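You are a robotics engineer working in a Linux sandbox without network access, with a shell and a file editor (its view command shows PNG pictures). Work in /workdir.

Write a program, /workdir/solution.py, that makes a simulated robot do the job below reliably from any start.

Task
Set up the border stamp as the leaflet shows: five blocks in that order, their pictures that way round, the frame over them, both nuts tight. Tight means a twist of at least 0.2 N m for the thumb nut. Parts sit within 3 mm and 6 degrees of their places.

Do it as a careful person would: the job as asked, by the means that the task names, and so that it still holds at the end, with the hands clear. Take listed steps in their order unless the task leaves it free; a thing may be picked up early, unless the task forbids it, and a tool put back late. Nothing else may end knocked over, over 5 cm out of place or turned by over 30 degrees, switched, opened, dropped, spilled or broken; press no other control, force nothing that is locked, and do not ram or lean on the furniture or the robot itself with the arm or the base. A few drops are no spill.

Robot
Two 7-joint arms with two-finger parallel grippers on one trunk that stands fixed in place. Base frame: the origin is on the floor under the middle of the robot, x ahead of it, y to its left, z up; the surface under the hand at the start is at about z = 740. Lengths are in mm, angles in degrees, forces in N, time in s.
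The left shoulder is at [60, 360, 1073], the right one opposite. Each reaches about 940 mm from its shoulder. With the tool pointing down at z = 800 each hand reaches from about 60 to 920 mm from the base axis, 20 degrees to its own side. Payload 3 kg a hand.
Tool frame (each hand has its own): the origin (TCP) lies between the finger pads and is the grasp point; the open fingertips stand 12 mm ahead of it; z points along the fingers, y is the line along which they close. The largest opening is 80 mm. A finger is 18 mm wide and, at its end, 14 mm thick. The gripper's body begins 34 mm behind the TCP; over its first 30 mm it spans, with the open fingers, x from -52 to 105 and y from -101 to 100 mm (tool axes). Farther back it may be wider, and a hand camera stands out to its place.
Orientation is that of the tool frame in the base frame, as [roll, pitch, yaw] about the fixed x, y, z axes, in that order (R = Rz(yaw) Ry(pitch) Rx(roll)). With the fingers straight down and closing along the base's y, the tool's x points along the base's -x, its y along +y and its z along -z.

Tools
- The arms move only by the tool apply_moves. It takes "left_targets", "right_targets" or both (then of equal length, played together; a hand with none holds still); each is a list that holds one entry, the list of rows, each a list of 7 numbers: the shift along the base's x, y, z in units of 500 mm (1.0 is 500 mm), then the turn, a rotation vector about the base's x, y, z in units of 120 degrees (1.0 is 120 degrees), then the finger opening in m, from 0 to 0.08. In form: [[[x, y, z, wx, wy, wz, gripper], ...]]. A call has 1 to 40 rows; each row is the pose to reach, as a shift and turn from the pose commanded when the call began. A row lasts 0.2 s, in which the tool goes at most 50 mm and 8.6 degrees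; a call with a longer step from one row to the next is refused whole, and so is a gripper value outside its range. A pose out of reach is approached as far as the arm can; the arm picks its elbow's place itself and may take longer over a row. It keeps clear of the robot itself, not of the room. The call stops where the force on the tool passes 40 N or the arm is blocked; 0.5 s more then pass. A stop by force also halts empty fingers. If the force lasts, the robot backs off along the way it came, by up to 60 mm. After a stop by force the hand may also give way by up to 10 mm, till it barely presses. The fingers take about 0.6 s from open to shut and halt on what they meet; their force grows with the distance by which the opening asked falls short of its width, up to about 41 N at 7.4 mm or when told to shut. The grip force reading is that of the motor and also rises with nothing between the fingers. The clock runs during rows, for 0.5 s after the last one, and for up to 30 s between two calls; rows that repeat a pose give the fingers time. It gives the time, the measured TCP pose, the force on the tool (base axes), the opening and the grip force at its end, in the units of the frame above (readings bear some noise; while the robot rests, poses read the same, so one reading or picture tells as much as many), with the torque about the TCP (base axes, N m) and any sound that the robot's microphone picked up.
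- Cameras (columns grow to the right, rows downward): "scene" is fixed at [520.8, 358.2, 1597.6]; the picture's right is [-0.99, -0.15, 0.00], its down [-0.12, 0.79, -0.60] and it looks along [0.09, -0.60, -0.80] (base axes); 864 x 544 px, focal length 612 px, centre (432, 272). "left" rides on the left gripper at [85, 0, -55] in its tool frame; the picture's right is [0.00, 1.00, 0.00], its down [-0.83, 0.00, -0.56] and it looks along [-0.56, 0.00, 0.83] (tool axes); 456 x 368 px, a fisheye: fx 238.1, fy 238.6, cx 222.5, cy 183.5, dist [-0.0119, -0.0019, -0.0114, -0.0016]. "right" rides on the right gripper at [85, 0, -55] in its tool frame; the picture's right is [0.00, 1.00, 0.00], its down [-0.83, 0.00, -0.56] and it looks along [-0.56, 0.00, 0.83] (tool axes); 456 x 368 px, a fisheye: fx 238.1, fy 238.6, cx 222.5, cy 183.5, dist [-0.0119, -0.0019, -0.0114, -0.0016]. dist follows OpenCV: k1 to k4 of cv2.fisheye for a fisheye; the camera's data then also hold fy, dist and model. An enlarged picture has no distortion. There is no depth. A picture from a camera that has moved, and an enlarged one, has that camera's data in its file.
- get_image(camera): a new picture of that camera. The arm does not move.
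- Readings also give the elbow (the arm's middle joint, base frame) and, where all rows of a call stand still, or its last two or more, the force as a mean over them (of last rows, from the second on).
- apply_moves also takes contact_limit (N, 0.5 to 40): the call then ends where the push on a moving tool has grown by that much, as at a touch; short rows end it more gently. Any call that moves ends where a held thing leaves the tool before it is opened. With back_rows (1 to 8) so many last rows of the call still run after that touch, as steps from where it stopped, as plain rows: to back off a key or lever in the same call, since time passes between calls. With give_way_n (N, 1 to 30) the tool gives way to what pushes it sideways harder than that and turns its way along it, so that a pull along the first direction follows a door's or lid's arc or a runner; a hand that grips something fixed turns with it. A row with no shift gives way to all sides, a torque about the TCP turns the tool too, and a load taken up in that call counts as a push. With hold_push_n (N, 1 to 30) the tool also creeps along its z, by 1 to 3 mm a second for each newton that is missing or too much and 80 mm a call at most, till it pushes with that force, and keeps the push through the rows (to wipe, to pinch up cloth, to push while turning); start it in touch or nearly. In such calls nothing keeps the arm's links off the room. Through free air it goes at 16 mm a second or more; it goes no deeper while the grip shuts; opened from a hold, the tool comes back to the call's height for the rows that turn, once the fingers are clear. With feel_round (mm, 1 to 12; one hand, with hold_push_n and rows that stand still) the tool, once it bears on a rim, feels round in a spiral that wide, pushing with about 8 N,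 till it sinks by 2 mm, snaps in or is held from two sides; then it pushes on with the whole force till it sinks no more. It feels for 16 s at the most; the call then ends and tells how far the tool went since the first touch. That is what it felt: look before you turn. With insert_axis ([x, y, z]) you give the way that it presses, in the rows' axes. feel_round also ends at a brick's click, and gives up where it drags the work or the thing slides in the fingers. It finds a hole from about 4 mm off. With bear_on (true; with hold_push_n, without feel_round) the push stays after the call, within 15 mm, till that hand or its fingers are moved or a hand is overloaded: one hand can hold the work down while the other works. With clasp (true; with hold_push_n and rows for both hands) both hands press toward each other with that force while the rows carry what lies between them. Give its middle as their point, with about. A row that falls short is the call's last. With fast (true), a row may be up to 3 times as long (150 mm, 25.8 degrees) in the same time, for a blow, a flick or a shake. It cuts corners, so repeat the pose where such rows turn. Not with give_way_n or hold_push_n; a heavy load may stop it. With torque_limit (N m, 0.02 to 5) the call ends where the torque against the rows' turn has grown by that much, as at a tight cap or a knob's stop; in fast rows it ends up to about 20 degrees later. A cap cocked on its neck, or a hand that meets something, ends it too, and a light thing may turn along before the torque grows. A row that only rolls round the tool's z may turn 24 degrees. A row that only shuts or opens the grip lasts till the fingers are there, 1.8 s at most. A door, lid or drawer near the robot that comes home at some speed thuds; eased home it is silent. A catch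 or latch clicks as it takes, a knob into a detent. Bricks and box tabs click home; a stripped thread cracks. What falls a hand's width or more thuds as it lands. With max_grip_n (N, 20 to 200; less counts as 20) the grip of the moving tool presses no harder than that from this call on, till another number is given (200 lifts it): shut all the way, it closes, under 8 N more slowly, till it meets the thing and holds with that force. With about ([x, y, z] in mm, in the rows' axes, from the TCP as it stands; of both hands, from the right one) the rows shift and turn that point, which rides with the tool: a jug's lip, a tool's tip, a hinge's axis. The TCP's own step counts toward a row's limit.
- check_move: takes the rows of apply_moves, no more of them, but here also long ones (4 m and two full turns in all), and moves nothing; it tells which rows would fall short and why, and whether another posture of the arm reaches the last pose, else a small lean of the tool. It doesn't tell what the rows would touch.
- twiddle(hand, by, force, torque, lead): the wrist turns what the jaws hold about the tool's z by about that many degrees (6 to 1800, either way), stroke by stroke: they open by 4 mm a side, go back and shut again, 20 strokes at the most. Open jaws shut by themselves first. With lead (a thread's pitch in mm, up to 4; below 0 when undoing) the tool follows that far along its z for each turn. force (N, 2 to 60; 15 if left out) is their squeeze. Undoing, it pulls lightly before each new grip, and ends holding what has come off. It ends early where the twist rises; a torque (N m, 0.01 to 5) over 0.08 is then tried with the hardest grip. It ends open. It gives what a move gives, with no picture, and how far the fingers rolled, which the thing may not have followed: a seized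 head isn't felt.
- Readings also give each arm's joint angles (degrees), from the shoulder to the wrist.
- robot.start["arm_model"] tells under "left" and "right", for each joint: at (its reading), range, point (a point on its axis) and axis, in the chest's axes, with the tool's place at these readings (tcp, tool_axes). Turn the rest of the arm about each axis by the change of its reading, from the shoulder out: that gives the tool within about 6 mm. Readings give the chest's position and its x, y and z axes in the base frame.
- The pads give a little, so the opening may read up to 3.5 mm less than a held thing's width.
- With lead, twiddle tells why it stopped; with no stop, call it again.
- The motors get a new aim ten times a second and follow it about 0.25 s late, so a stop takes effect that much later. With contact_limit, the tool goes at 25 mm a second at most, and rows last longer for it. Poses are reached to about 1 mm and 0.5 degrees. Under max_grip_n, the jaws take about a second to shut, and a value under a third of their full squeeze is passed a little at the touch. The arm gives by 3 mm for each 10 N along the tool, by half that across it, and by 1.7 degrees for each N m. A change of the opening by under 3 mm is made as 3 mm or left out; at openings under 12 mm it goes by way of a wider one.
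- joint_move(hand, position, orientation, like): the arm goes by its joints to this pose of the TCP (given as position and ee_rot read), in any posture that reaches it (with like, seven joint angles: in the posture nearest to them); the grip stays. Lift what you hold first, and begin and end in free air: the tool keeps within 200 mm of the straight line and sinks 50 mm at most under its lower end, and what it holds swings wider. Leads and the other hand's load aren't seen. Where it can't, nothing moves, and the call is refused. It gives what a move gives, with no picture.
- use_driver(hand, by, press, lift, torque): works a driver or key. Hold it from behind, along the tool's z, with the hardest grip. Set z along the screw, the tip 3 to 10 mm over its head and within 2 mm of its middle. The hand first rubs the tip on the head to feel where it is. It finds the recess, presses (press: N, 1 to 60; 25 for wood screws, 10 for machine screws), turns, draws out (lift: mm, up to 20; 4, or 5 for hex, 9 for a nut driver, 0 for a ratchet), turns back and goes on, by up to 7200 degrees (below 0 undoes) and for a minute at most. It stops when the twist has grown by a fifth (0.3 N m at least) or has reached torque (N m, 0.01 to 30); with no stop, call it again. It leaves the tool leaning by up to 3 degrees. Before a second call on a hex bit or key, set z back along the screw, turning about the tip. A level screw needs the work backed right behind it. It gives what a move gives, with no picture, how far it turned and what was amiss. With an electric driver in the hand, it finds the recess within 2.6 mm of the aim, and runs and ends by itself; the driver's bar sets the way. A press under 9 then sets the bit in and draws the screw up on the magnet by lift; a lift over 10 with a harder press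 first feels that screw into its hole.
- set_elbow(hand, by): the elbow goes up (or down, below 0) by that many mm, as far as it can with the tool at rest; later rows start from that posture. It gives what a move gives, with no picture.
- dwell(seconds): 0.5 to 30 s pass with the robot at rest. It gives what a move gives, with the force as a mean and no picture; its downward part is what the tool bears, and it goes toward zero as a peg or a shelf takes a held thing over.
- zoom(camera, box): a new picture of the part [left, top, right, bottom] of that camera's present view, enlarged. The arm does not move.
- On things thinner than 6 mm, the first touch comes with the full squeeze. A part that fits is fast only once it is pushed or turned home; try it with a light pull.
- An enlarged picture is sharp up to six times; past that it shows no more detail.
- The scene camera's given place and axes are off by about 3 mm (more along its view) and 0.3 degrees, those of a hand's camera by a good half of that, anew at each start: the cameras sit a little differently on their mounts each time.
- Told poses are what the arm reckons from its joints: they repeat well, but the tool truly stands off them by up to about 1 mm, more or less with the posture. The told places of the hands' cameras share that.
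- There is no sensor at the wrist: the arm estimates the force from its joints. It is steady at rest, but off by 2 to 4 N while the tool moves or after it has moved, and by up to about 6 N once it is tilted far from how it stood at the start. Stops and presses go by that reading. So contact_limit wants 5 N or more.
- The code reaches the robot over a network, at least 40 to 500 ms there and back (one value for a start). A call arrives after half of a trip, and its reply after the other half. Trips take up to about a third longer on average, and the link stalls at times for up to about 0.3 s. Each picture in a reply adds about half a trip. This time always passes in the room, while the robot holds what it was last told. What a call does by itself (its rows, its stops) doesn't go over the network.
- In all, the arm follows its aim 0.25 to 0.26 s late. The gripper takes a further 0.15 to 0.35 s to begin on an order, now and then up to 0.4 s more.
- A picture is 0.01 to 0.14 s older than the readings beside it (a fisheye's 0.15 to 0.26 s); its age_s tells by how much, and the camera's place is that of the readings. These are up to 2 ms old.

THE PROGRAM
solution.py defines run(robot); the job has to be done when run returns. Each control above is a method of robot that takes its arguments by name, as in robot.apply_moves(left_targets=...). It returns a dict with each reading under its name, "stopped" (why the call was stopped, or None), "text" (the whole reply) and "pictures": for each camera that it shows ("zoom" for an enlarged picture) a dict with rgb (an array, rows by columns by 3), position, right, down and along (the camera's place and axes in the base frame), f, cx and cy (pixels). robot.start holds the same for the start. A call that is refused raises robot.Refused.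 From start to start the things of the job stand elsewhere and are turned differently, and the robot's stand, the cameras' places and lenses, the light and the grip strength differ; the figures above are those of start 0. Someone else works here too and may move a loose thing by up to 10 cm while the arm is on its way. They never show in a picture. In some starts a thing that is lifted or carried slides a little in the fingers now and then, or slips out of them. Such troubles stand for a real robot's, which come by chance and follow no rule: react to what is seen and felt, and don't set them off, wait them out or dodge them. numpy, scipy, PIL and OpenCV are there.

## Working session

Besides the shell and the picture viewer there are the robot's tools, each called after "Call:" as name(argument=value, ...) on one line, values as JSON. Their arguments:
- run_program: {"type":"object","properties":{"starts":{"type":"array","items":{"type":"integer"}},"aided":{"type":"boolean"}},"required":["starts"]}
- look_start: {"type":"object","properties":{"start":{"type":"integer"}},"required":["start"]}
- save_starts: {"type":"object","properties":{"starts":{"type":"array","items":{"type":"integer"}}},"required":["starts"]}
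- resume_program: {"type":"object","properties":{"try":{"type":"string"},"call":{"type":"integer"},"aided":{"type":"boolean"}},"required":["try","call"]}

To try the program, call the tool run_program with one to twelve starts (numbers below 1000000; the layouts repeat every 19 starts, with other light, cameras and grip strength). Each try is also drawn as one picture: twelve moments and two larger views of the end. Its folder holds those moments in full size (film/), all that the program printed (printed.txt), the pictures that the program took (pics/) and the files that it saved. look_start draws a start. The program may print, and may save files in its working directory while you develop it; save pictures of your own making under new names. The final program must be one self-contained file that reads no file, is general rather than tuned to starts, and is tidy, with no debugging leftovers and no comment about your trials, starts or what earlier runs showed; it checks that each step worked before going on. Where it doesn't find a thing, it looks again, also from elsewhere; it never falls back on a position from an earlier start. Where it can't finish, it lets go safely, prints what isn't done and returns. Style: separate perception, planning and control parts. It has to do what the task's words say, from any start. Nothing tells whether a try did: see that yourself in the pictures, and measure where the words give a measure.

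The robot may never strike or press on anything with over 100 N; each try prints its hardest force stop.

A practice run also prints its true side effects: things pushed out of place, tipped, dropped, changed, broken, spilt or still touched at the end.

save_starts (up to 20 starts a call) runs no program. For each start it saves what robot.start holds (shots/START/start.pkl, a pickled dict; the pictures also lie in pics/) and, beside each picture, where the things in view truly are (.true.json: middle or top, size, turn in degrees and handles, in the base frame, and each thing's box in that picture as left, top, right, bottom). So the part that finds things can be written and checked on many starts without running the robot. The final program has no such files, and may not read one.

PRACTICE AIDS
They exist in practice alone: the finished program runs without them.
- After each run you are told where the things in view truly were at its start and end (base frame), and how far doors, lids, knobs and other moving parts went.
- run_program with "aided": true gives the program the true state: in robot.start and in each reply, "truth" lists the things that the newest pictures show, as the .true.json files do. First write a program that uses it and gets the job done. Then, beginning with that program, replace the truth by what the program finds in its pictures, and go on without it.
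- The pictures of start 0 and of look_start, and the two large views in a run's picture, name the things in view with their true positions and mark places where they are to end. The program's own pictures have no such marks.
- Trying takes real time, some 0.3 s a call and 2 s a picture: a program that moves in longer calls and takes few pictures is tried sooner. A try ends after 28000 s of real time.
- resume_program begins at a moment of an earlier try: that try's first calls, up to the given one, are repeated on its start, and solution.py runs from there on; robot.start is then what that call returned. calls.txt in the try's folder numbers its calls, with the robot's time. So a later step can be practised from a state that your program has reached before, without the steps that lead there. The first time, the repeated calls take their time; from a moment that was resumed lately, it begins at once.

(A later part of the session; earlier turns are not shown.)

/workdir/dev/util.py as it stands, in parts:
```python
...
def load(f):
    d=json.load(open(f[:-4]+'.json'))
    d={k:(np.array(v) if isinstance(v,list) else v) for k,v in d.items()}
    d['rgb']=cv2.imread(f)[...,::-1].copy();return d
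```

```bash
cd /workdir && cat src/p3_vision.py
```

```text
# ======================================================================================
# Perception: pictures and colours
# ======================================================================================

# Where each block colour lies in the chroma plane: hue, saturation and its spread.
COLOURS = {"orange": (53, 0.56, 0.20), "yellow": (77, 0.52, 0.21), "pink": (16, 0.235, 0.10),
           "blue": (-108, 0.40, 0.18), "red": (33, 0.60, 0.24), "green": (142, 0.36, 0.16)}


class View:
    """A picture with its camera. `blind` is what stands in the way, such as the gripper."""

    def __init__(self, picture, offset=(0.0, 0.0, 0.0), blind=Boxes()):
        left, _, right = np.linalg.svd(np.transpose([picture[k] for k in ("right", "down", "along")]))
        self.axes = left @ right
        self.eye = np.asarray(picture["position"], float) + self.axes @ offset
        self.focal = np.array([picture["f"], picture.get("fy", picture["f"])])
        self.centre = np.array([picture["cx"], picture["cy"]]) - 0.5
        self.fisheye = np.asarray(picture["dist"]) if picture.get("model") == "fisheye" else None
        self.rgb = cv2.GaussianBlur(picture["rgb"].astype(np.float32), (0, 0), 0.7)
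        self.size = np.array(self.rgb.shape[1::-1])
        self.blind = blind
        self._cues = {}

    def _bend(self, angle):
        return 1 + sum(k * angle ** (2 * n + 2) for n, k in enumerate(self.fisheye))

    def project(self, points):
        local = (points - self.eye) @ self.axes
        if self.fisheye is None:
            return self.centre + self.focal * local[..., :2] / np.maximum(local[..., 2:], 1e-3)
        angle = np.minimum(np.arctan2(np.linalg.norm(local[..., :2], axis=-1), local[..., 2]), 1.4)
        return self.centre + self.focal * unit(local[..., :2]) * (angle * self._bend(angle))[..., None]

    def rays(self, pixels):
        flat = (np.asarray(pixels, float) - self.centre) / self.focal
        if self.fisheye is not None:
            radius = angle = np.linalg.norm(flat, axis=-1, keepdims=True)
            for _ in range(4):
                angle = np.minimum(radius / self._bend(angle), 1.4)
            flat = unit(flat) * np.tan(angle)
        return unit(np.concatenate([flat, np.ones_like(flat[..., :1])], axis=-1) @ self.axes.T)

    def on_level(self, pixel, height):
        """Where the ray through a pixel meets the level plane at this height."""
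        ray = self.rays(pixel)
        return self.eye + ray * (height - self.eye[2]) / min(ray[2], -1e-3)

    def pixel_size(self, point):
        return float(np.linalg.norm(point - self.eye) / self.focal[0])

    def covers(self, points, border=3):
        pixels = self.project(points)
        inside = ((pixels > border) & (pixels < self.size - 1 - border)).all(-1)
        return inside & (unit(points - self.eye) @ self.axes[:, 2] > 0.5)

    def shows(self, points):
        return self.covers(points) & ~self.blind.hide(self.eye, points)

    def sample(self, image, points):
        """The image at a two-dimensional array of points in space."""
        pixels = self.project(points).astype(np.float32)
        return cv2.remap(image, pixels, None, cv2.INTER_LINEAR, borderMode=cv2.BORDER_REPLICATE)

    def cue(self, name):
        """An image that is above zero where the picture looks like the named material."""
        if name not in self._cues:
            self._cues[name] = self._make_cue(name).astype(np.float32)
        return self._cues[name]

    def _make_cue(self, name):
        red, green, blue = np.moveaxis(self.rgb + 2, -1, 0)
        total = red + green + blue
        u, v = (red - green) / total * 1.225, (red + green - 2 * blue) / total * 0.707

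        def tint(hue, saturation, spread, width):
            cos, sin = np.cos(np.radians(hue)), np.sin(np.radians(hue))
            off = np.hypot((u * cos + v * sin - saturation) / spread, (v * cos - u * sin) / width)
            return np.clip(2 * (1 - off), -1, 1)

        if name in COLOURS:
            return tint(*COLOURS[name], 0.085 if name == "pink" else 0.11)
        if name == "wood":
            return tint(56, 0.21, 0.13, 0.08)
        if name == "warm":
            return (0.4 * u + 0.92 * v) / 0.1
        if name == "ground":
            return np.clip(np.minimum(-0.85 * u - 0.53 * v - 0.03, 0.24 - np.hypot(u, v)) / 0.03, -1, 1)
        if name == "grey":
            return np.clip((0.115 - np.hypot(u, v)) / 0.05, -1.5, 1)
        if name == "bright":
            return np.log(total / np.median(total)) / 0.25
        if name == "pale":
            return np.minimum(np.minimum(self.cue("grey"), -self.cue("ground")), self.cue("bright") + 1)
        if name == "black":
            return -self.cue("ground") - np.clip(self.cue("bright"), -2, 3) / 2
        raise KeyError(name)

    def clear_pixels(self):
        """Mask of the pixels that the lens shows and nothing blinds."""
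        rows, columns = np.mgrid[2:self.size[1]:4, 2:self.size[0]:4]
        far = self.eye + 2000 * self.rays(np.c_[columns.ravel(), rows.ravel()])
        clear = (~self.blind.hide(self.eye, far)).reshape(rows.shape) & (
            unit(far - self.eye) @ self.axes[:, 2] > 0.55).reshape(rows.shape)
        clear = ndimage.binary_erosion(clear, iterations=2, border_value=1)
        return cv2.resize(clear.astype(np.uint8), tuple(self.size), interpolation=cv2.INTER_NEAREST) > 0


def plane_grid(pose, xs, ys):
    """Points of a pose's x-y plane, with x along the columns and y along the rows."""
    x, y = np.meshgrid(xs, ys)
    return carry(pose, np.stack([x, y, np.zeros_like(x)], axis=-1))


def blobs(mask, least):
    """The connected parts of a mask that have at least so many pixels, with holes filled."""
    count, labels, stats, _ = cv2.connectedComponentsWithStats(mask.astype(np.uint8))
    return [ndimage.binary_fill_holes(labels == k) for k in range(1, count)
            if stats[k, cv2.CC_STAT_AREA] >= least]


def middle_of(mask):
    return np.argwhere(mask).mean(0)[::-1]


# ======================================================================================
# Perception: finding things in a wide picture
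# ======================================================================================

def find_strip(view, height, cues, inside, around, yaws):
    """Best level placement of a flat shape; returns (pose, match from 0 to 1).

    `inside` and `around` are rectangles (x from, x to, y from, y to) in the shape's frame,
    which should show the first and the second of the cues.
    """
    step = 3.0
    xs, ys = np.arange(250, 1200, step), np.arange(-800, 600, step)
    grid = plane_grid(shift(z=height), xs, ys)
    seen = view.covers(grid) & (view.sample(view.clear_pixels().astype(np.float32), grid) > 0.5)
    maps = [np.where(seen, view.sample(view.cue(name), grid) > 0, 0.6).astype(np.float32) for name in cues]
    radius = np.ceil(np.abs(around).max() * 1.1 / step)
    offsets = np.arange(-radius, radius + 1) * step
    best = (None, 0.0)
    for yaw in yaws:
        x, y, _ = np.moveaxis(plane_grid(turn(Z, -yaw), offsets, offsets), -1, 0)
        match = 1.0
        for image, group in [(maps[0], inside)] + [(maps[1], [span]) for span in around]:
            kernel = sum((x > a) & (x < b) & (y > c) & (y < d) for a, b, c, d in group).astype(np.float32)
            share = cv2.filter2D(image, -1, kernel / kernel.sum(), borderType=cv2.BORDER_CONSTANT)
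            match = match * (share if image is maps[0] else 0.6 + 0.4 * share)
        row, column = np.unravel_index(match.argmax(), match.shape)
        if match[row, column] > best[1]:
            best = (shift(xs[column], ys[row], height) @ turn(Z, yaw), float(match[row, column]))
    return best


def spot_holder(view):
    height = TABLE_Z + MAT_SIZE[2] + HOLDER_ABOVE_MAT
    around = [(-70, 70, 28, 40), (-70, 70, -62, -50), (134, 146, -25, 25), (-146, -134, -25, 25)]
    pose, match = find_strip(view, height, ("wood", "ground"), [(-120, 120, -21, 21)], around,
                             np.arange(-180, 0, 3.0))
    return pose if match > 0.45 else None


def spot_frame(view, height):
    inside = [(-112, -65, -20, 20), (65, 112, -20, 20), (-65, 65, 12, 20), (-65, 65, -20, -12)]
    around = [(-110, 110, 25, 31), (-110, 110, -34, -28), (118, 126, -20, 20), (-126, -118, -20, 20),
              (-58, 58, -6, 6)]
    pose, match = find_strip(view, height, ("pale", "ground"), inside, around, np.arange(-180, 0, 2.0))
    return pose @ shift(z=-FRAME_SIZE[2]) if match > 0.4 else None


def spot_leaflet(view):
    around = [(-200, 200, -14, -2), (-234, -218, 0, 24), (218, 234, 0, 24)]
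    pose, match = find_strip(view, TABLE_Z, ("pale", "ground"), [(-208, 208, 2, 24)], around,
                             np.arange(-135, -44, 2.0))
    return pose @ turn(X, LEAFLET_LEAN) if match > 0.5 else None


def ground_around(view, place, radius):
    """The share of a circle round a place that shows the mat or the table."""
    angles = np.linspace(0, 2 * np.pi, 40, endpoint=False)
    ring = place + radius * np.c_[np.cos(angles), np.sin(angles), np.zeros(40)]
    return float(np.mean(view.sample(view.cue("ground"), ring[None]) > 0))


def spot_blocks(view, colour, height):
    """Candidates (score, place) for the block of this colour."""
    found = []
    mask = ndimage.binary_opening((view.cue(colour) > 0) & view.clear_pixels(), np.ones((2, 2)))
    for blob in blobs(ndimage.binary_closing(mask, iterations=2), 25):
        place = view.on_level(middle_of(blob), height)
        area = blob.sum() * view.pixel_size(place) ** 2
        ground = ground_around(view, place, 38)
        if 200 < area < 2200 and ground > 0.15 and view.pixel_size(place) < 2.6:
            found.append((min(area / 700, 1) * min(ground / 0.4, 1) - 0.1 * view.pixel_size(place), place))
    return found


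def spot_nuts(view, height):
    """Candidates (score, place) for nuts: colourless discs on the ground, best with a brass eye."""
    xs, ys = (np.arange(-420, 420, 1.5) + view.eye[k] for k in (0, 1))
    grid = plane_grid(shift(z=height), xs, ys)
    seen = view.covers(grid) & (view.sample(view.clear_pixels().astype(np.float32), grid) > 0.5)
    radius = np.hypot(*np.mgrid[-16:17, -16:17]) * 1.5

    def mean_over(image, inner, outer):
        kernel = ((radius >= inner) & (radius <= outer)).astype(np.float32)
        return cv2.filter2D(image.astype(np.float32), -1, kernel / kernel.sum())

    ground, grey, warm, bright = (view.sample(view.cue(name), grid)
                                  for name in ("ground", "grey", "warm", "bright"))
    body = mean_over(seen & (ground < 0.3) & (grey > -0.3) & (bright < 2.5), 6.5, 11)
    free = mean_over(ground > 0, 19, 24)
    brass = mean_over(warm, 0, 5) - mean_over(warm, 7, 11)
    score = body * np.clip(free / 0.7, 0, 1) * np.clip(0.45 + brass, 0, 1.5)
    peaks = (score > 0.35) & (score == ndimage.maximum_filter(score, 21))
    return [(score[tuple(at)] / 1.5 - 0.1 * view.pixel_size(grid[tuple(at)]), grid[tuple(at)])
            for at in np.argwhere(peaks)]


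# ======================================================================================
# Perception: fitting a part's outline to close pictures
# ======================================================================================

@dataclass
class Edges:
    """Points on edges; across each, along its normal, the cue falls (times the sign)."""
    points: np.ndarray
    normals: np.ndarray
    cue: str
    sign: int = 1

    def only(self, keep):
        return Edges(self.points[keep], self.normals[keep], self.cue, self.sign)


@dataclass
class Fit:
    pose: np.ndarray
    support: float  # the share of the visible outline that the pictures bear out


def sight_normals(points, tangents, outward, eye):
    """Directions across both the edge and the line of sight, pointing out of the part."""
    normals = unit(np.cross(tangents, points - eye))
    return normals * np.where((normals * outward).sum(-1, keepdims=True) < 0, -1, 1)


def line_edges(start, end, outward, eye, cue, spacing=2.0):
    start, end = np.array(start, float), np.array(end, float)
    points = np.linspace(start, end, max(2, int(np.linalg.norm(end - start) / spacing)))
    return Edges(points, sight_normals(points, end - start, np.asarray(outward), eye), cue)


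def rectangle_edges(x, size, height, eye, cue, corner=1.5, hole=False):
    """The sides of a level rectangle around (x, 0), less its corners."""
    a, b = np.array(size[:2]) / 2
    sides = [((x - a + corner, side * b, height), (x + a - corner, side * b, height), side * Y)
             for side in (-1, 1)]
    sides += [((x + side * a, corner - b, height), (x + side * a, b - corner, height), side * X)
              for side in (-1, 1)]
    return [line_edges(start, end, -out if hole else out, eye, cue) for start, end, out in sides]


def circle_edges(centre, radius, eye, cue, count=40, hole=False):
    angles = np.linspace(0, 2 * np.pi, count, endpoint=False)
    radial = np.c_[np.cos(angles), np.sin(angles), np.zeros(count)]
    points = centre + radius * radial
    return Edges(points, sight_normals(points, np.cross(Z, radial), -radial if hole else radial, eye), cue)


def cylinder_edges(foot, radius, height, eye, cue, spacing=1.0):
    """The two straight sides of an upright cylinder's silhouette."""
    toward = (eye - foot) * (1, 1, 0)
    angle = np.degrees(np.arccos(min(radius / np.linalg.norm(toward), 1.0)))
    sides = [turn(Z, side * angle)[:3, :3] @ unit(toward) for side in (-1, 1)]
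    return [line_edges(foot + radius * out + Z, foot + radius * out + (height - 1) * Z, out, eye, cue, spacing)
            for out in sides]


def block_outline(colour):
    """The silhouette of the two rounded boxes that make a block."""
    def outline(eye):
        points, normals = [], []
        for k in (0, 1):
            middle, core = BLOCK.poses[k, :3, 3], BLOCK.halves[k] - BLOCK_ROUNDING
            other = Boxes(BLOCK.poses[1 - k], BLOCK.halves[1 - k] + 0.2)
            for along, corner in itertools.product(range(3), CORNERS):
                if corner[along] > 0:
                    continue
                tangent = np.eye(3)[along]
                start, outward = middle + corner * core, corner * (1 - tangent)
                line = line_edges(start, start + 2 * core * tangent, outward, eye, colour, 1.2)
                if (line.normals[0] * outward >= 0).all():
                    rim = line.points + BLOCK_ROUNDING * line.normals
                    free = ~other.hide(eye, rim, -np.inf)
                    points.append(rim[free])
                    normals.append(line.normals[free])
        return [Edges(np.concatenate(points), np.concatenate(normals), colour)]
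    return outline


def holder_outline(empty_pockets):
    def outline(eye):
        edges = [line_edges((-70, side * 22, 0), (70, side * 22, 0), side * Y, eye, "bright")
                 for side in (-1, 1)]
        for pocket in empty_pockets:
            edges += rectangle_edges(POCKET_XS[pocket], POCKET_SIZE, 0, eye, "bright", hole=True)
        for x in STUD_XS:
            edges += cylinder_edges(x * X, STUD_RADIUS, STUD_HEIGHT - 1, eye, "grey")
            foot = circle_edges(x * X, STUD_RADIUS, eye, "grey", 24)
            edges.append(foot.only(unit(foot.points - x * X) @ unit((eye - x * X) * (1, 1, 0)) > 0.2))
        return edges
    return outline


def frame_outline(eye):
    top = FRAME_SIZE[2]
    return (rectangle_edges(0, FRAME_SIZE, top, eye, "bright", corner=5)
            + rectangle_edges(0, FRAME_WINDOW, top, eye, "bright", hole=True)
            + [circle_edges((x, 0, top), FRAME_HOLE_RADIUS, eye, "bright", 24, hole=True) for x in STUD_XS])


def nut_outline(eye):
    up = eye[2] > NUT_HEIGHT / 2
    near, far = (NUT_HEIGHT * Z, 0 * Z) if up else (0 * Z, NUT_HEIGHT * Z)
    edges = cylinder_edges(0 * Z, NUT_RADIUS, NUT_HEIGHT, eye, "black")
    for centre, faces_eye in ((near, False), (far, True)):
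        rim = circle_edges(centre, NUT_RADIUS, eye, "black", 60)
        edges.append(rim.only((((rim.points - centre) * (eye - rim.points)).sum(1) > 0) == faces_eye))
    if abs(unit(eye - near)[2]) > 0.25:
        edges.append(circle_edges(near, NUT_RING[1], eye, "warm", 60))
        edges.append(circle_edges(near, NUT_RING[0], eye, "bright", 30, hole=True))
    return edges


def leaflet_outline(eye):
    half = LEAFLET_SIZE[0] / 2
    edges = [line_edges((5 - half, 0, 0), (half - 5, 0, 0), -Y, eye, "pale", 6)]
    return edges + [line_edges((side * half, 4, 0), (side * half, 110, 0), side * X, eye, "pale", 3)
                    for side in (-1, 1)]


def find_edges(view, edges, reach):
    """How far along its normal each edge point is seen (NaN where it is not seen)."""
    step = 0.7 * view.pixel_size(edges.points.mean(0))
    count = int(max(reach / step, 3)) + 4
    offsets = np.arange(-count, count + 1) * step
    lines = edges.points[:, None] + offsets[:, None] * edges.normals[:, None]
    contrast = np.linalg.norm(np.gradient(view.sample(view.rgb, lines), axis=1), axis=2)[:, 3:-3]
    cue = edges.sign * view.sample(view.cue(edges.cue), lines)
    fall = np.clip(cue[:, :-6] - cue[:, 6:], 0, 1)
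    offsets = offsets[3:-3]
    best = (contrast * fall * np.exp(-0.7 * (offsets / offsets[-1]) ** 2))[:, 1:-1].argmax(1) + 1
    rows = np.arange(len(best))
    before, peak, after = (contrast[rows, best + k] for k in (-1, 0, 1))
    fine = np.clip((after - before) / np.maximum(2 * (2 * peak - before - after), 1e-6), -1, 1)
    return np.where((fall[rows, best] > 0.3) & (peak > 1.0), offsets[best] + fine * step, np.nan)


def fit_outline(views, outline, pose, reaches=(4, 2, 1, 0.5, 0.5), tilt_spread=20.0, place_spread=20.0):
    """Refines a pose until the outline lies on the edges in the pictures.

    The spreads tell how far the fit may stray from the given pose where the edges say little.
    """
    first, support = pose, 0.0
    lever = np.radians(1.0)
    stiffness = np.r_[np.ones(3) / place_spread, 1 / tilt_spread, 1 / tilt_spread, 1 / 20.0] ** 2
    for reach in reaches:
        slopes, gaps, pixels = [], [], []
        for view in views:
            for edges in outline(carry(invert(pose), view.eye)):
                edges = Edges(carry(pose, edges.points), edges.normals @ pose[:3, :3].T, edges.cue, edges.sign)
                edges = edges.only(view.shows(edges.points))
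                if len(edges.points):
                    gaps.append(find_edges(view, edges, reach))
                    slopes.append(np.c_[edges.normals, lever * np.cross(edges.points - pose[:3, 3], edges.normals)])
                    pixels.append(np.full(len(edges.points), view.pixel_size(edges.points.mean(0))))
        if not gaps:
            return Fit(pose, 0.0)
        slopes, gaps, pixels = (np.concatenate(parts) for parts in (slopes, gaps, pixels))
        found, gaps = np.isfinite(gaps), np.nan_to_num(gaps)
        strayed = np.r_[pose[:3, 3] - first[:3, 3], rotation_vector(pose[:3, :3] @ first[:3, :3].T)]
        change = np.zeros(6)
        for scale in (1.0, 0.5, 0.25, 0.15, 0.15):
            misfit = (gaps - slopes @ change) / np.maximum(scale * reach, 0.6 * pixels)
            weights = found / (1 + misfit ** 2) / (2 * pixels + 0.2 * reach) ** 2
            change = np.linalg.solve((slopes.T * weights) @ slopes + np.diag(stiffness),
                                     (slopes.T * weights) @ gaps - stiffness * strayed)
        support = float(np.mean(found & (np.abs(gaps - slopes @ change) < 0.25 + pixels)))
        pose = shift(*change[:3]) @ turned_in_place(pose, turn(unit(change[3:]), np.linalg.norm(change[3:])))
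    return Fit(pose, support if found.sum() >= 25 else 0.0)


def spread_directions(count):
    heights = 1 - 2 * (np.arange(count) + 0.5) / count
    angles = np.arange(count) * np.pi * (3 - np.sqrt(5))
    return np.c_[np.sqrt(1 - heights ** 2)[:, None] * np.c_[np.cos(angles), np.sin(angles)], heights]


BLOCK_MIDDLE = 19.0 * Z
BLOCK_TURNS = np.array([(swing(Z, axis) @ turn(Z, spin))[:3, :3]
                        for axis in spread_directions(260) for spin in range(0, 180, 12)])


def block_blob(view, colour, near):
    """The patch of this colour that best fits a block near a place, or None."""
    size = view.pixel_size(near)
    mask = ndimage.binary_opening(view.cue(colour) > 0, iterations=max(1, int(0.6 / size)))
    patches = blobs(ndimage.binary_closing(mask, iterations=max(1, int(1.0 / size))), 200 / size ** 2)
    return min(patches, key=lambda patch: np.linalg.norm(middle_of(patch) - view.project(near)), default=None)


def block_guesses(view, blob, near, count):
    """Poses whose convex silhouette is most like the patch's, all well apart."""
    border = cv2.convexHull(np.argwhere(blob)[:, ::-1].astype(np.float32))[:, 0]
    frame = swing(Z, view.rays(middle_of(blob)))[:3, :3]
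    rays, distance = view.rays(border) @ frame, np.linalg.norm(near - view.eye)
    angles = np.linspace(0, 2 * np.pi, 32, endpoint=False)
    sides = np.c_[np.cos(angles), np.sin(angles)]
    seen = (distance * rays[:, :2] / rays[:, 2:] @ sides.T).max(0) - BLOCK_ROUNDING
    core = Boxes(BLOCK.poses, BLOCK.halves - BLOCK_ROUNDING).corners().reshape(-1, 3) - BLOCK_MIDDLE
    corners = core @ BLOCK_TURNS.swapaxes(1, 2) @ frame
    widths = (corners[..., :2] / (1 + corners[..., 2:] / distance) @ sides.T).max(1)
    shifts = (seen - widths) @ sides / 16
    scales = np.clip(seen.mean() / widths.mean(1), 0.9, 1.12)
    misfit = np.abs(seen - shifts @ sides.T - scales[:, None] * widths).mean(1)
    guesses = []
    while len(guesses) < count:
        k = misfit.argmin()
        middle = view.eye + frame @ np.r_[shifts[k], distance] / scales[k]
        guesses.append(pose_of(BLOCK_TURNS[k], middle - BLOCK_TURNS[k] @ BLOCK_MIDDLE))
        alike = (BLOCK_TURNS[:, :, 2] @ BLOCK_TURNS[k, :, 2] > 0.93) & (
            np.abs(BLOCK_TURNS[:, :, 0] @ BLOCK_TURNS[k, :, 0]) > 0.9)
        misfit[alike] = np.inf
    return guesses


def block_mismatch(view, colour, pose):
    """The area in mm2 over which a picture disagrees with the block at this pose."""
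    middle = carry(pose, BLOCK_MIDDLE)
    steps = np.arange(-30, 30, 0.6)
    grid = plane_grid(pose_of(swing(Z, middle - view.eye)[:3, :3], middle), steps, steps)
    points = grid.reshape(-1, 3)
    coloured = view.sample(view.cue(colour), grid).ravel() > 0
    wrong = Boxes(BLOCK.poses, BLOCK.halves - 0.2).at(pose).hide(view.eye, points, -np.inf) != coloured
    if carry(invert(pose), view.eye)[2] > BLOCK_TOP:
        relief, core = (Boxes.spanning((-half, half, -half, half, BLOCK_TOP, BLOCK_TOP + 1.4)).at(pose)
                        .hide(view.eye, points, -np.inf) for half in (8.5, 2.0))
        wrong = np.where(core, coloured, wrong & ~relief)
    return float((wrong & view.shows(points)).sum() * 0.36)


def locate_block(views, colour, near, floor):
    """The block's pose in any attitude, up to a half turn about its axis; None if it is not seen."""
    best, least = None, np.inf
    for view in views:
        blob = block_blob(view, colour, near)
        for guess in block_guesses(view, blob, near, 8) if blob is not None else ():
            fit = fit_outline(views, block_outline(colour), guess, (4, 3, 2, 1, 0.5))
            lowest = BLOCK.at(fit.pose).corners()[..., 2].min() - floor
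            cost = np.mean([block_mismatch(seen, colour, fit.pose) for seen in views])
            cost += 100 * (1 - fit.support) + 4 * np.clip(abs(lowest - 3.5) - 6, 0, 5)
            if cost < least:
                best, least = fit, cost
    return best if least < 130 and best.support > 0.6 else None


def locate_nut(views, near, floor):
    """The nut's pose with its z upward; None if it is not seen."""
    view, size = views[0], views[0].pixel_size(near)
    body = ndimage.gaussian_filter(np.minimum(view.cue("black"), view.cue("grey") + 1.2), 1.5 / size) > 0
    depth = ndimage.distance_transform_edt(ndimage.binary_fill_holes(body)) * size
    brass = ndimage.gaussian_filter(np.clip(view.cue("warm") - 1, 0, 2), 3 / size)
    likely = np.minimum(depth, 9) * (depth < 18) * (1 + brass) + 0.01 * depth
    row, column = np.unravel_index(likely.argmax(), likely.shape)
    if likely[row, column] < 5:
        return None
    rows, columns = np.indices(depth.shape)
    pixel = middle_of((depth > 0.6 * depth[row, column]) & (np.hypot(rows - row, columns - column) * size < 12))
    middle = view.on_level(pixel, near[2])
    best, most = None, -np.inf
    for axis in [Z] + list(spread_directions(24)[:12]):
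        guess = shift(*middle) @ swing(Z, axis) @ shift(z=-NUT_HEIGHT / 2)
        fit = fit_outline(views, nut_outline, guess, (5, 4, 3, 2, 1, 0.7))
        lowest = NUT.at(fit.pose).corners()[..., 2].min() - floor
        merit = fit.support - 0.02 * np.clip(abs(lowest - 3.5) - 6, 0, 5)
        if merit > most:
            best, most = fit, merit
    if best.pose[2, 2] < 0:
        best.pose = best.pose @ shift(z=NUT_HEIGHT) @ turn(X, 180)
    return best if most > 0.45 else None


# ======================================================================================
# Perception: the leaflet and the blocks' pictures
# ======================================================================================

MOTIF_STEPS = np.linspace(-0.5, 0.5, 48)


def darkness(view, colour, grid):
    """From 0 on the block's colour to 1 on its dark picture."""
    return np.clip(0.5 - view.sample(view.cue(colour), grid) / 2, 0, 1)


def read_row(view, leaflet):
    """The top view's five (colour, picture) from left to right; None if it can't be read."""
    scale = 4.0
    xs, ys = np.arange(20, 205, 1 / scale), np.arange(10, 125, 1 / scale)
    grid = plane_grid(leaflet, xs, ys)
    squares = []
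    for colour in COLOURS:
        mask = (view.sample(view.cue(colour), grid) > -0.5) & view.covers(grid)
        for blob in blobs(ndimage.binary_closing(ndimage.binary_opening(mask, iterations=2), iterations=3),
                          30 * scale ** 2):
            (column, row), sides, angle = cv2.minAreaRect(np.argwhere(blob)[:, ::-1].astype(np.float32))
            if max(sides) < 1.3 * min(sides) and blob.sum() > 0.8 * sides[0] * sides[1]:
                squares.append((xs[0] + column / scale, ys[0] + row / scale, np.mean(sides) / scale, colour))
    for row in itertools.combinations(sorted(squares), len(POCKET_XS)):
        x, y, side = np.transpose([square[:3] for square in row])
        pitch = np.diff(x)
        if np.ptp(pitch) < 2 and np.abs(np.diff(y)).max() < 1.2 and 1.1 < pitch.mean() / side.mean() < 1.7:
            steps = MOTIF_STEPS * pitch.mean() * BLOCK_WIDTH / np.diff(POCKET_XS)[0]
            return [(colour, darkness(view, colour, plane_grid(leaflet, x + steps, y + steps)))
                    for x, y, _, colour in row]
    return None


def way_round(view, colour, pose, motif):
    """Above zero if the block's picture lies as the motif does, below zero if it is reversed."""
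    eye = carry(invert(pose), view.eye) - BLOCK_TOP * Z
    grid = plane_grid(pose @ shift(z=BLOCK_TOP + 1.4), MOTIF_STEPS * BLOCK_WIDTH, MOTIF_STEPS * BLOCK_WIDTH)
    if unit(eye)[2] < 0.4 or not view.shows(grid[8:-8:8, 8:-8:8].reshape(-1, 3)).all():
        return 0.0
    inner = (slice(4, -4),) * 2
    seen = darkness(view, colour, grid)[inner].astype(np.float32)
    wall = 1.4 * eye[1::-1] / eye[2] * len(MOTIF_STEPS) / BLOCK_WIDTH
    scores = []
    for template in (motif, motif[::-1, ::-1]):
        template = template * np.pad(np.ones((42, 42)), 3)
        raised = np.max([ndimage.shift(template, wall * part, order=1) for part in (0, 0.5, 1)], axis=0)
        scores.append(cv2.matchTemplate(raised.astype(np.float32), seen, cv2.TM_CCOEFF_NORMED).max())
    return float(scores[0] - scores[1])
```

```bash
cd /workdir && cat src/p4_arm.py dev/collect.py dev/env.py dev/t_coarse.py
```

```text
# ======================================================================================
# Planning: the arms
# ======================================================================================

DOWN = pose_of(np.diag([-1.0, 1.0, -1.0]))  # fingers down, camera on the robot's side
FINGERTIP = 12.0                            # ahead of the TCP
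CAMERA_MOUNT = np.array([85.0, 0.0, -55.0])
GRIPPER_BODY = Boxes.spanning(
    (-22, 22, -101, 101, -60, -34), (-29, 29, -103, 103, -112, -60), (-52, -29, -17, 17, -82, -45),
    (79, 110, -17, 17, -82, -48), (29, 85, -8, 8, -97, -68), (-45, 45, -100, 90, -150, -108),
    (-45, 45, -45, 45, -260, -150))


def finger_boxes(opening):
    """Both fingers in the tool frame: the pad and two steps of the slanting shank."""
    spans = []
    for side in (-1, 1):
        for half, inner, outer, low, high in ((9, 0, 14, -6, FINGERTIP), (10, 7, 20, -15, -6),
                                              (11, 10, 26, -34, -15)):
            spans.append((-half, half, side * (opening / 2 + inner), side * (opening / 2 + outer),
                          low, high))
    return Boxes.spanning(*spans)


class ArmModel:
    """Kinematics of one arm, to tell which poses it reaches with its elbow up."""

    STRETCH = 706.0      # shoulder to wrist, a little short of straight
    JOINT_MARGIN = np.array([5, 5, 5, 5, 90, 40, 14.0])  # keeps the wrist from flipping, too
    LINK_RADIUS = 62.0

    def __init__(self, start, side):
        model = start["arm_model"][side]
        chest = pose_of(np.transpose(start["chest axes"]), start["chest position"])
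        self.zero = np.array(model["at"], float)
        self.limits = np.array(model["range"], float)
        self.points = carry(chest, model["point"])
        self.axes = unit(np.array(model["axis"]) @ chest[:3, :3].T)
        self.tool = chest @ pose_of(np.transpose(model["tool_axes"]), model["tcp"])
        self.shoulder = self.points[0]
        wrist = carry(invert(self.tool), self.points[5])
        self.wrist_behind, self.wrist_beside = -wrist[2], np.hypot(*wrist[:2])

    def forward(self, joints):
        """The tool's pose, and a point and the axis of each joint."""
        chain, points, axes = np.eye(4), np.empty((7, 3)), np.empty((7, 3))
        for k, angle in enumerate(joints - self.zero):
            points[k], axes[k] = carry(chain, self.points[k]), chain[:3, :3] @ self.axes[k]
            step = turn(self.axes[k], angle)
            step[:3, 3] = self.points[k] - step[:3, :3] @ self.points[k]
            chain = chain @ step
        return chain @ self.tool, points, axes

    def _first_guess(self, target):
        joints = np.array([0.0, 20.0, 0.0, 100.0, 0.0, 60.0, 0.0])
        joints[0] = heading(target[:3, 3] - self.shoulder) * np.sign(self.axes[0, 2])
        tool, _, axes = self.forward(joints)
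        aligned = swing(tool[:3, 2], target[:3, 2]) @ tool
        joints[6] = rotation_vector(target[:3, :3] @ aligned[:3, :3].T) @ target[:3, 2]
        joints[6] *= np.sign(axes[6] @ tool[:3, 2])
        return joints

    def within_stretch(self, target):
        """Whether the wrist, which sits behind and beside the tool's axis, is near enough."""
        behind = carry(target, (0, 0, -self.wrist_behind)) - self.shoulder
        along = behind @ target[:3, 2]
        across = np.sqrt(behind @ behind - along ** 2) - self.wrist_beside
        return np.hypot(along, across) < self.STRETCH + 4

    def solve(self, target):
        """Joint angles for a pose, or None where it is not comfortably within reach."""
        if not self.within_stretch(target):
            return None
        joints = self._first_guess(target)
        for _ in range(25):
            tool, points, axes = self.forward(joints)
            error = np.r_[(target[:3, 3] - tool[:3, 3]) / 300,
                          np.radians(rotation_vector(target[:3, :3] @ tool[:3, :3].T)),
                          -0.05 * np.radians(joints[2])]
            if np.abs(error[:6]).max() < 2e-3:
                break
            slopes = np.vstack([np.cross(axes, tool[:3, 3] - points).T / 300, axes.T,
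                                0.05 * np.eye(7)[2]])
            step = np.linalg.solve(slopes.T @ slopes + 1e-3 * np.eye(7), slopes.T @ error)
            joints = joints + np.degrees(step) / max(1.0, np.abs(step).max() / 0.5)
            joints[3] = max(joints[3], 30.0)
        else:
            return None
        middle = self.limits.mean(1)
        joints = middle + wrap(joints - middle)
        spare = np.ptp(self.limits, axis=1) / 2 - np.abs(joints - middle)
        if (spare < self.JOINT_MARGIN).any() or np.linalg.norm(points[4] - self.shoulder) > self.STRETCH:
            return None
        return joints

    def forearm_clearance(self, joints, obstacles):
        points = self.forward(joints)[1]
        return obstacles.distance(np.linspace(points[3], points[4], 6)).min() - self.LINK_RADIUS


def stance_of(pose):
    """A tool pose as place, lean (a level rotation vector) and yaw, which blend well."""
    lean = swing(-Z, pose[:3, 2])
    return np.r_[pose[:3, 3], rotation_vector(lean)[:2], heading(-lean[:3, :3].T @ pose[:3, 0])]


def pose_from(stance):
    lean = np.r_[stance[3:5], 0.0]
    return shift(*stance[:3]) @ turn(unit(lean), np.linalg.norm(lean)) @ turn(Z, stance[5]) @ DOWN


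def rows_between(stances, step=45.0):
    """Poses through the stances, close enough for one row each, with a pause at each corner."""
    poses = []
    for a, b in zip(stances, stances[1:]):
        change = b - a
        turning = np.linalg.norm(change[3:5]) + abs(change[5])
        if np.linalg.norm(change[:3]) + turning < 0.01:
            continue
        count = int(np.ceil(max(np.linalg.norm(change[:3]) / step, turning / 8.0)))
        poses += poses[-1:] + [pose_from(a + change * k / count) for k in range(1, count + 1)]
    return poses or [pose_from(stances[-1])]


def plan_route(arm, pose, joints, target, shape, obstacles):
    """Rows that take the tool, of this shape, to the target in free air; None if there are none."""
    goal_joints = arm.solve(target)
    if goal_joints is None:
        return None
    first, last = stance_of(pose), stance_of(target)
    change = (goal_joints - joints) * np.sign(arm.axes[:, 2])
    expected = change[0] + change[2] + change[6]
    last[5] = first[5] + expected + wrap(last[5] - first[5] - expected)
    at_ends = min(shape.at(end).clearance(obstacles) for end in (pose, target))

    def drawn_back(stance, height, pull):
        moved = stance.copy()
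        moved[2] = max(stance[2], height)
        moved[:2] -= pull * unit(stance[:2] - arm.shoulder[:2])
        return moved

    ways = [[first, last]]
    for pull, rise in itertools.product((0, 90, 180), (130, 190)):
        height = TABLE_Z + rise
        ways.append([first, drawn_back(first, height, 0), drawn_back(first, height, pull),
                     drawn_back(last, height, pull), drawn_back(last, height, 0), last])
    for way in ways:
        rows = rows_between(way)
        fine = rows_between(way, step=15.0)
        wanted = [min(18.0, at_ends - 0.5 + 0.25 * min(pose_gap(row, pose)[0], pose_gap(row, target)[0]))
                  for row in fine]
        if any(shape.at(row).clearance(obstacles) < gap for row, gap in zip(fine, wanted)):
            continue
        if all(pose_gap(row, pose)[0] < 60 or arm.within_stretch(row) for row in rows):
            return rows
    return None


import pickle
class DevHand:
    def __init__(s,robot,side):
        s.robot=robot;s.side=side;s.arm=ArmModel(robot.start,side);s.read(robot.start);s.opening=80
    def read(s,r):
        s.pose=pose_of(Rotation.from_euler('xyz',r[s.side+'_ee_rot'],degrees=True).as_matrix(),r[s.side+'_position']);s.joints=np.array(r[s.side+'_joint angles']);s.r=r
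    def follow(s,poses,**kw):
        while poses:
            n=min(len(poses),20 if len(poses)>22 else 22);base=s.pose
            rows=[[*map(float,(p[:3,3]-base[:3,3])/500),*map(float,rotation_vector(p[:3,:3]@base[:3,:3].T)/120),s.opening/1000] for p in poses[:n]]
            last=poses[n-1];poses=poses[n:]
            s.read(s.robot.apply_moves(**{s.side+'_targets':[rows]},**kw))
        return pose_gap(s.pose,last)
    def travel(s,T,obst,hold=2):
        rows=plan_route(s.arm,s.pose,s.joints,T,GRIPPER_BODY+finger_boxes(s.opening),obst)
        if rows is None: print('no route');return False
        g=s.follow(rows+[T]*hold);print(s.side,np.round(stance_of(T)),len(rows),np.round(g,1),s.joints,np.round(s.arm.solve(T)),s.r['stopped']);return True
def fproj(c,P):
    d=np.array(P,float)-c['position'];x,y,z=d@c['right'],d@c['down'],d@c['along']
    r=np.hypot(x,y);th=np.arctan2(r,z)
    return np.array([c['cx']+c['f']*th*x/r,c['cy']+c['f']*th*y/r])
def run(robot):
    import sys;sys.stdout=open('out.txt','w')
    np.set_printoptions(suppress=True,linewidth=200)
    H={s:DevHand(robot,s) for s in ('right','left')}
    things={}
    def note(r):
        for t in r.get('truth',[]): things[(t['name'],tuple(np.round(np.array(t['centre'])/8)))]=t
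    note(robot.start)
    fr=[t for t in things.values() if t['name']=='clamp frame'][0];kx,ky=fr['centre'][0]+82,fr['centre'][1]
    holder=shift(kx,ky,792)@turn(Z,-90)
    obst=Boxes.spanning((0,1200,-900,900,600,790))+HOLDER.at(holder)+LEAFLET.at(shift(kx+175,ky,740)@turn(Z,-90)@turn(X,63))+LEAFLET.at(shift(kx+175,ky-100,740)@turn(Z,-90)@turn(X,63))
    log=[]
    def raw(h,tag):
        r=robot.get_image(camera=h.side);note(r);log.append((tag,h.side,r['pictures'][h.side],h.pose));return r['pictures'][h.side]
    def zoom(h,P,size,tag):
        T=h.pose;c=dict(position=carry(T,CAMERA_MOUNT),right=T[:3,1],down=T[:3,:3]@[-.828,0,-.561],along=T[:3,:3]@[-.561,0,.828],f=238.1,cx=222.5,cy=183.5)
        half=238*size/2/np.linalg.norm(np.array(P)-c['position']);u=np.clip(fproj(c,P),half,[456-half,368-half])
        r=robot.zoom(camera=h.side,box=[int(u[0]-half),int(u[1]-half),int(u[0]+half),int(u[1]+half)]);note(r);log.append((tag,h.side,r['pictures']['zoom'],h.pose))
    def view(h,P,size,tag,azs,dist=165,off=30,n=1):
        done=0
        for az in azs:
          for tilt in (0,-15,-28):
            R=turn(Z,az)@turn(Y,tilt)@DOWN
            d=R[:3,:3]@np.array([-np.sin(np.radians(off)),0,np.cos(np.radians(off))])
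            T=pose_of(R[:3,:3],np.array(P)-d*dist-R[:3,:3]@CAMERA_MOUNT)
            if h.arm.solve(T) is None or (GRIPPER_BODY+finger_boxes(80)).at(T).clearance(obst)<12: continue
            if h.travel(T,obst): zoom(h,P,size,tag);done+=1;break
          if done>=n: return True
        return done>0
    R,L=H['right'],H['left']
    park=lambda h:h.travel(shift(380,400 if h.side=='left' else -420,1050)@DOWN,obst,0)
    for y in (0,170):
        L.travel(shift(kx-30,y,990)@turn(Y,15)@DOWN,obst);raw(L,'survey')
    park(L)
    for y in (ky-230,ky):
        R.travel(shift(kx-30,y,990)@turn(Y,15)@DOWN,obst);raw(R,'survey')
    R.travel(shift(kx+20,ky-100,990)@turn(Z,90)@DOWN,obst);raw(R,'survey')
    view(R,holder[:3,3],290,'holder',(90,0,-60),dist=260,off=20,n=3)
    view(R,fr['centre'],290,'frame',(0,),dist=260,off=20)
    rng=np.random.default_rng(int(robot.start['left_position'][0]*10))
    todo=[t for t in things.values() if 'block' in t['name'] or 'nut' in t['name']]
    left=[]
    for t in sorted(todo,key=lambda t:t['centre'][1]):
        P=np.array(t['centre'])+rng.normal(0,4,3)
        if not view(R,P,95,t,rng.permutation([0,40,-40,80,-70]),n=2 if t['tilt'] else 1): left.append(t)
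    lf=[t for t in things.values() if 'leaflet' in t['name']]
    R.travel(shift(kx+60,ky-60,960)@DOWN,obst);raw(R,'leaflet')
    lf=[t for t in things.values() if 'leaflet' in t['name']]
    if lf:
        c=np.array(lf[0]['centre']);Lf=shift(c[0],c[1],740)@turn(Z,lf[0]['yaw'])@shift(y=-96.5)@turn(X,63)
        view(R,carry(Lf,(125,60,0)),130,'panel',(0,),dist=230,off=45)
    park(R)
    for t in left: view(L,np.array(t['centre'])+rng.normal(0,4,3),95,t,rng.permutation([0,40,-40,-80]),n=2 if t['tilt'] else 1)
    park(L)
    r=robot.get_image(camera='scene');note(r);log.append(('scene','scene',r['pictures']['scene'],None))
    pickle.dump((log,list(things.values())),open('log.pkl','wb'))
import sys,pickle,time,glob
exec(''.join(open(p).read() for p in sorted(glob.glob('src/p*.py'))))
np.set_printoptions(suppress=True,linewidth=200,precision=2)
def mkview(p,T,off=(0,0,0),w=80): return View(p,np.array(off,float),(GRIPPER_BODY+finger_boxes(w)).at(T))
def draw(v,outline,pose,im=None,col=(0,255,255)):
    im=np.ascontiguousarray(v.rgb.clip(0,255).astype('u1')) if im is None else im
    for e in outline(carry(invert(pose),v.eye)):
        P=carry(pose,e.points)
        if len(P)==0: continue
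        for u in v.project(P[v.shows(P)]): im[int(round(u[1])),int(round(u[0]))]=col
    return im
exec(open('dev/env.py').read())
offs={}
for f in sorted(glob.glob('runs/01[01]_*/log.pkl')):
    log,th=pickle.load(open(f,'rb'));print('==',f)
    fr=[t for t in th if t['name']=='clamp frame'][0]['centre']
    S=[mkview(p,T) for t,h,p,T in log if t=='survey' and h=='right']
    t0=time.time();v=S[1]
    H=spot_holder(v);F=spot_frame(v,762);L=spot_leaflet(v);t1=time.time()
    d=lambda T,c:None if T is None else np.r_[T[:3,3]-c,heading(T[:3,0])]
    Lf=fit_outline([v],leaflet_outline,L,(10,6,3,2),3,20)
    print('holder',d(H,[fr[0]+82,fr[1],792]),'frame',d(F,[fr[0],fr[1],757]),'leaf',d(L,0),d(Lf.pose,0),angle_between(Lf.pose[:3,2],Z),round(Lf.support,2),round(t1-t0,1))
    lf=[t for t in th if 'leaflet' in t['name']]
    if lf: c=lf[0]['centre'];print('   true leaf',d(shift(c[0],c[1],740)@turn(Z,lf[0]['yaw'])@shift(y=-96.5),0))
    V=[mkview(p,T) for t,h,p,T in log if t=='holder'];fits=[fit_outline([v],holder_outline(range(5)),H,(6,4,2,1,.5,.5),1) for v in V]
    A=np.vstack([np.c_[np.eye(3),-v.axes] for v in V]+[[0,0,1,0,0,0]]);b=np.r_[np.concatenate([x.pose[:3,3] for x in fits]),792]
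    x=np.linalg.lstsq(A,b,rcond=None)[0];offs[f]=x[3:]
    print('   calib',x[:3]-[fr[0]+82,fr[1],792],x[3:],np.abs(A@x-b).max().round(2),[round(k.support,2) for k in fits],[np.round(rotation_vector(k.pose@turn(Z,90)),1) for k in fits])
    S=[mkview(p,T) for t,h,p,T in log if t=='survey']
    out=[]
    for col in COLOURS:
        c=sorted([k for v in S for k in spot_blocks(v,col,766)],key=lambda k:-k[0]);tr=[t['centre'] for t in th if t['name'].startswith(col)][0]
        out.append(col[:3]+' '+' '.join(f'{s:.1f}/{np.linalg.norm(p[:2]-tr[:2]):.0f}' for s,p in c))
    print('  ',' | '.join(out))
    c=sorted([k for v in S for k in spot_nuts(v,758)],key=lambda k:-k[0]);tr=np.array([t['centre'] for t in th if 'nut' in t['name']])
    print('   nuts',' '.join(f'{s:.1f}/{np.linalg.norm(p[:2]-tr[:,:2],axis=1).argmin()}:{np.linalg.norm(p[:2]-tr[:,:2],axis=1).min():.0f}' for s,p in c))
pickle.dump(offs,open('dev/offs.pkl','wb'))
```

```bash
cd /workdir && ls runs | tail -20; ls shots/0 shots/0/pics; cat shots/0/pics/000_scene.true.json | head -c 3000; python3 - <<'E'
import json,glob
for s in range(19):
    th={}
    for f in glob.glob(f'shots/{s}/pics/*.true.json'):
        for t in json.load(open(f)):
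            th[(t['name'],tuple(round(c/8) for c in t['centre']))]=t
    print(s,' | '.join(f"{t['name'][:5]} {t['centre'][0]:.0f},{t['centre'][1]:.0f},{t['centre'][2]:.0f} y{t['yaw']:.0f}"+(f" t{t['tilt']:.0f}" if t.get('tilt') else '') for t in sorted(th.values(),key=lambda t:t['name']) if any(k in t['name'] for k in ('block','nut','frame','leaf'))))
E
```

```text
002_start1
003_start13
004_start13
005_start13
006_start13
007_start7
008_start13
009_start13
010_start1
010_start14
010_start15
010_start16
011_start22
011_start26
011_start29
011_start31
011_start36
011_start37
shots/0:
pics
start.pkl

shots/0/pics:
000_left.json
000_left.png
000_left.true.json
000_right.json
000_right.png
000_right.true.json
000_scene.json
000_scene.png
000_scene.true.json
{"time_s": 0.0, "things": [{"name": "orange carrot block", "centre": [732.0, -254.0, 767.0], "size": [22.0, 28.0, 39.0], "yaw": -67.0, "tilt": 0, "foot_top_z": [747.0, 786.0], "box": [357, 258, 376, 282]}, {"name": "yellow flower block", "centre": [755.0, -51.0, 767.0], "size": [22.0, 28.0, 39.0], "yaw": 174.0, "tilt": 0, "foot_top_z": [747.0, 786.0], "box": [312, 360, 333, 388]}, {"name": "pink rabbit block", "centre": [669.0, -468.0, 767.0], "size": [22.0, 28.0, 39.0], "yaw": -167.0, "tilt": 0, "foot_top_z": [747.0, 786.0], "box": [416, 175, 428, 198]}, {"name": "blue egg block", "centre": [666.0, 19.0, 767.0], "size": [22.0, 28.0, 39.0], "yaw": 66.0, "tilt": 0, "foot_top_z": [747.0, 786.0], "box": [358, 410, 382, 440]}, {"name": "red heart block", "centre": [744.0, 77.0, 767.0], "size": [22.0, 28.0, 39.0], "yaw": -151.0, "tilt": 0, "foot_top_z": [747.0, 786.0], "box": [295, 441, 318, 471]}, {"name": "clamp frame", "centre": [566.0, -149.0, 759.0], "size": [228.0, 44.0, 5.0], "yaw": -90.0, "tilt": 0, "foot_top_z": [757.0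, 762.0], "box": [429, 277, 475, 404]}, {"name": "thumb nut", "centre": [547.0, 72.0, 754.0], "size": [27.0, 27.0, 14.0], "yaw": -133.0, "tilt": 0, "foot_top_z": [747.0, 761.0], "box": [436, 464, 456, 486]}, {"name": "thumb nut", "centre": [765.0, -402.0, 754.0], "size": [27.0, 27.0, 14.0], "yaw": 77.0, "tilt": 0, "foot_top_z": [747.0, 761.0], "box": [359, 202, 373, 216]}, {"name": "green star block", "centre": [653.0, -329.0, 767.0], "size": [22.0, 28.0, 39.0], "yaw": -90.0, "tilt": 0, "foot_top_z": [747.0, 786.0], "box": [410, 230, 427, 254]}, {"name": "stamp holder", "centre": [648.0, -149.0, 779.0], "size": [228.0, 44.0, 60.0], "yaw": -90.0, "tilt": 0, "foot_top_z": [749.0, 809.0], "box": [374, 260, 427, 388]}, {"name": "stamp kit board", "centre": [648.0, -149.0, 763.0], "size": [660.0, 240.0, 46.0], "yaw": -90.0, "tilt": 0, "foot_top_z": [740.0, 786.0], "box": [269, 184, 495, 544]}]}Traceback (most recent call last):
  File "<stdin>", line 6, in <module>
TypeError: string indices must be integers, not 'str'
```

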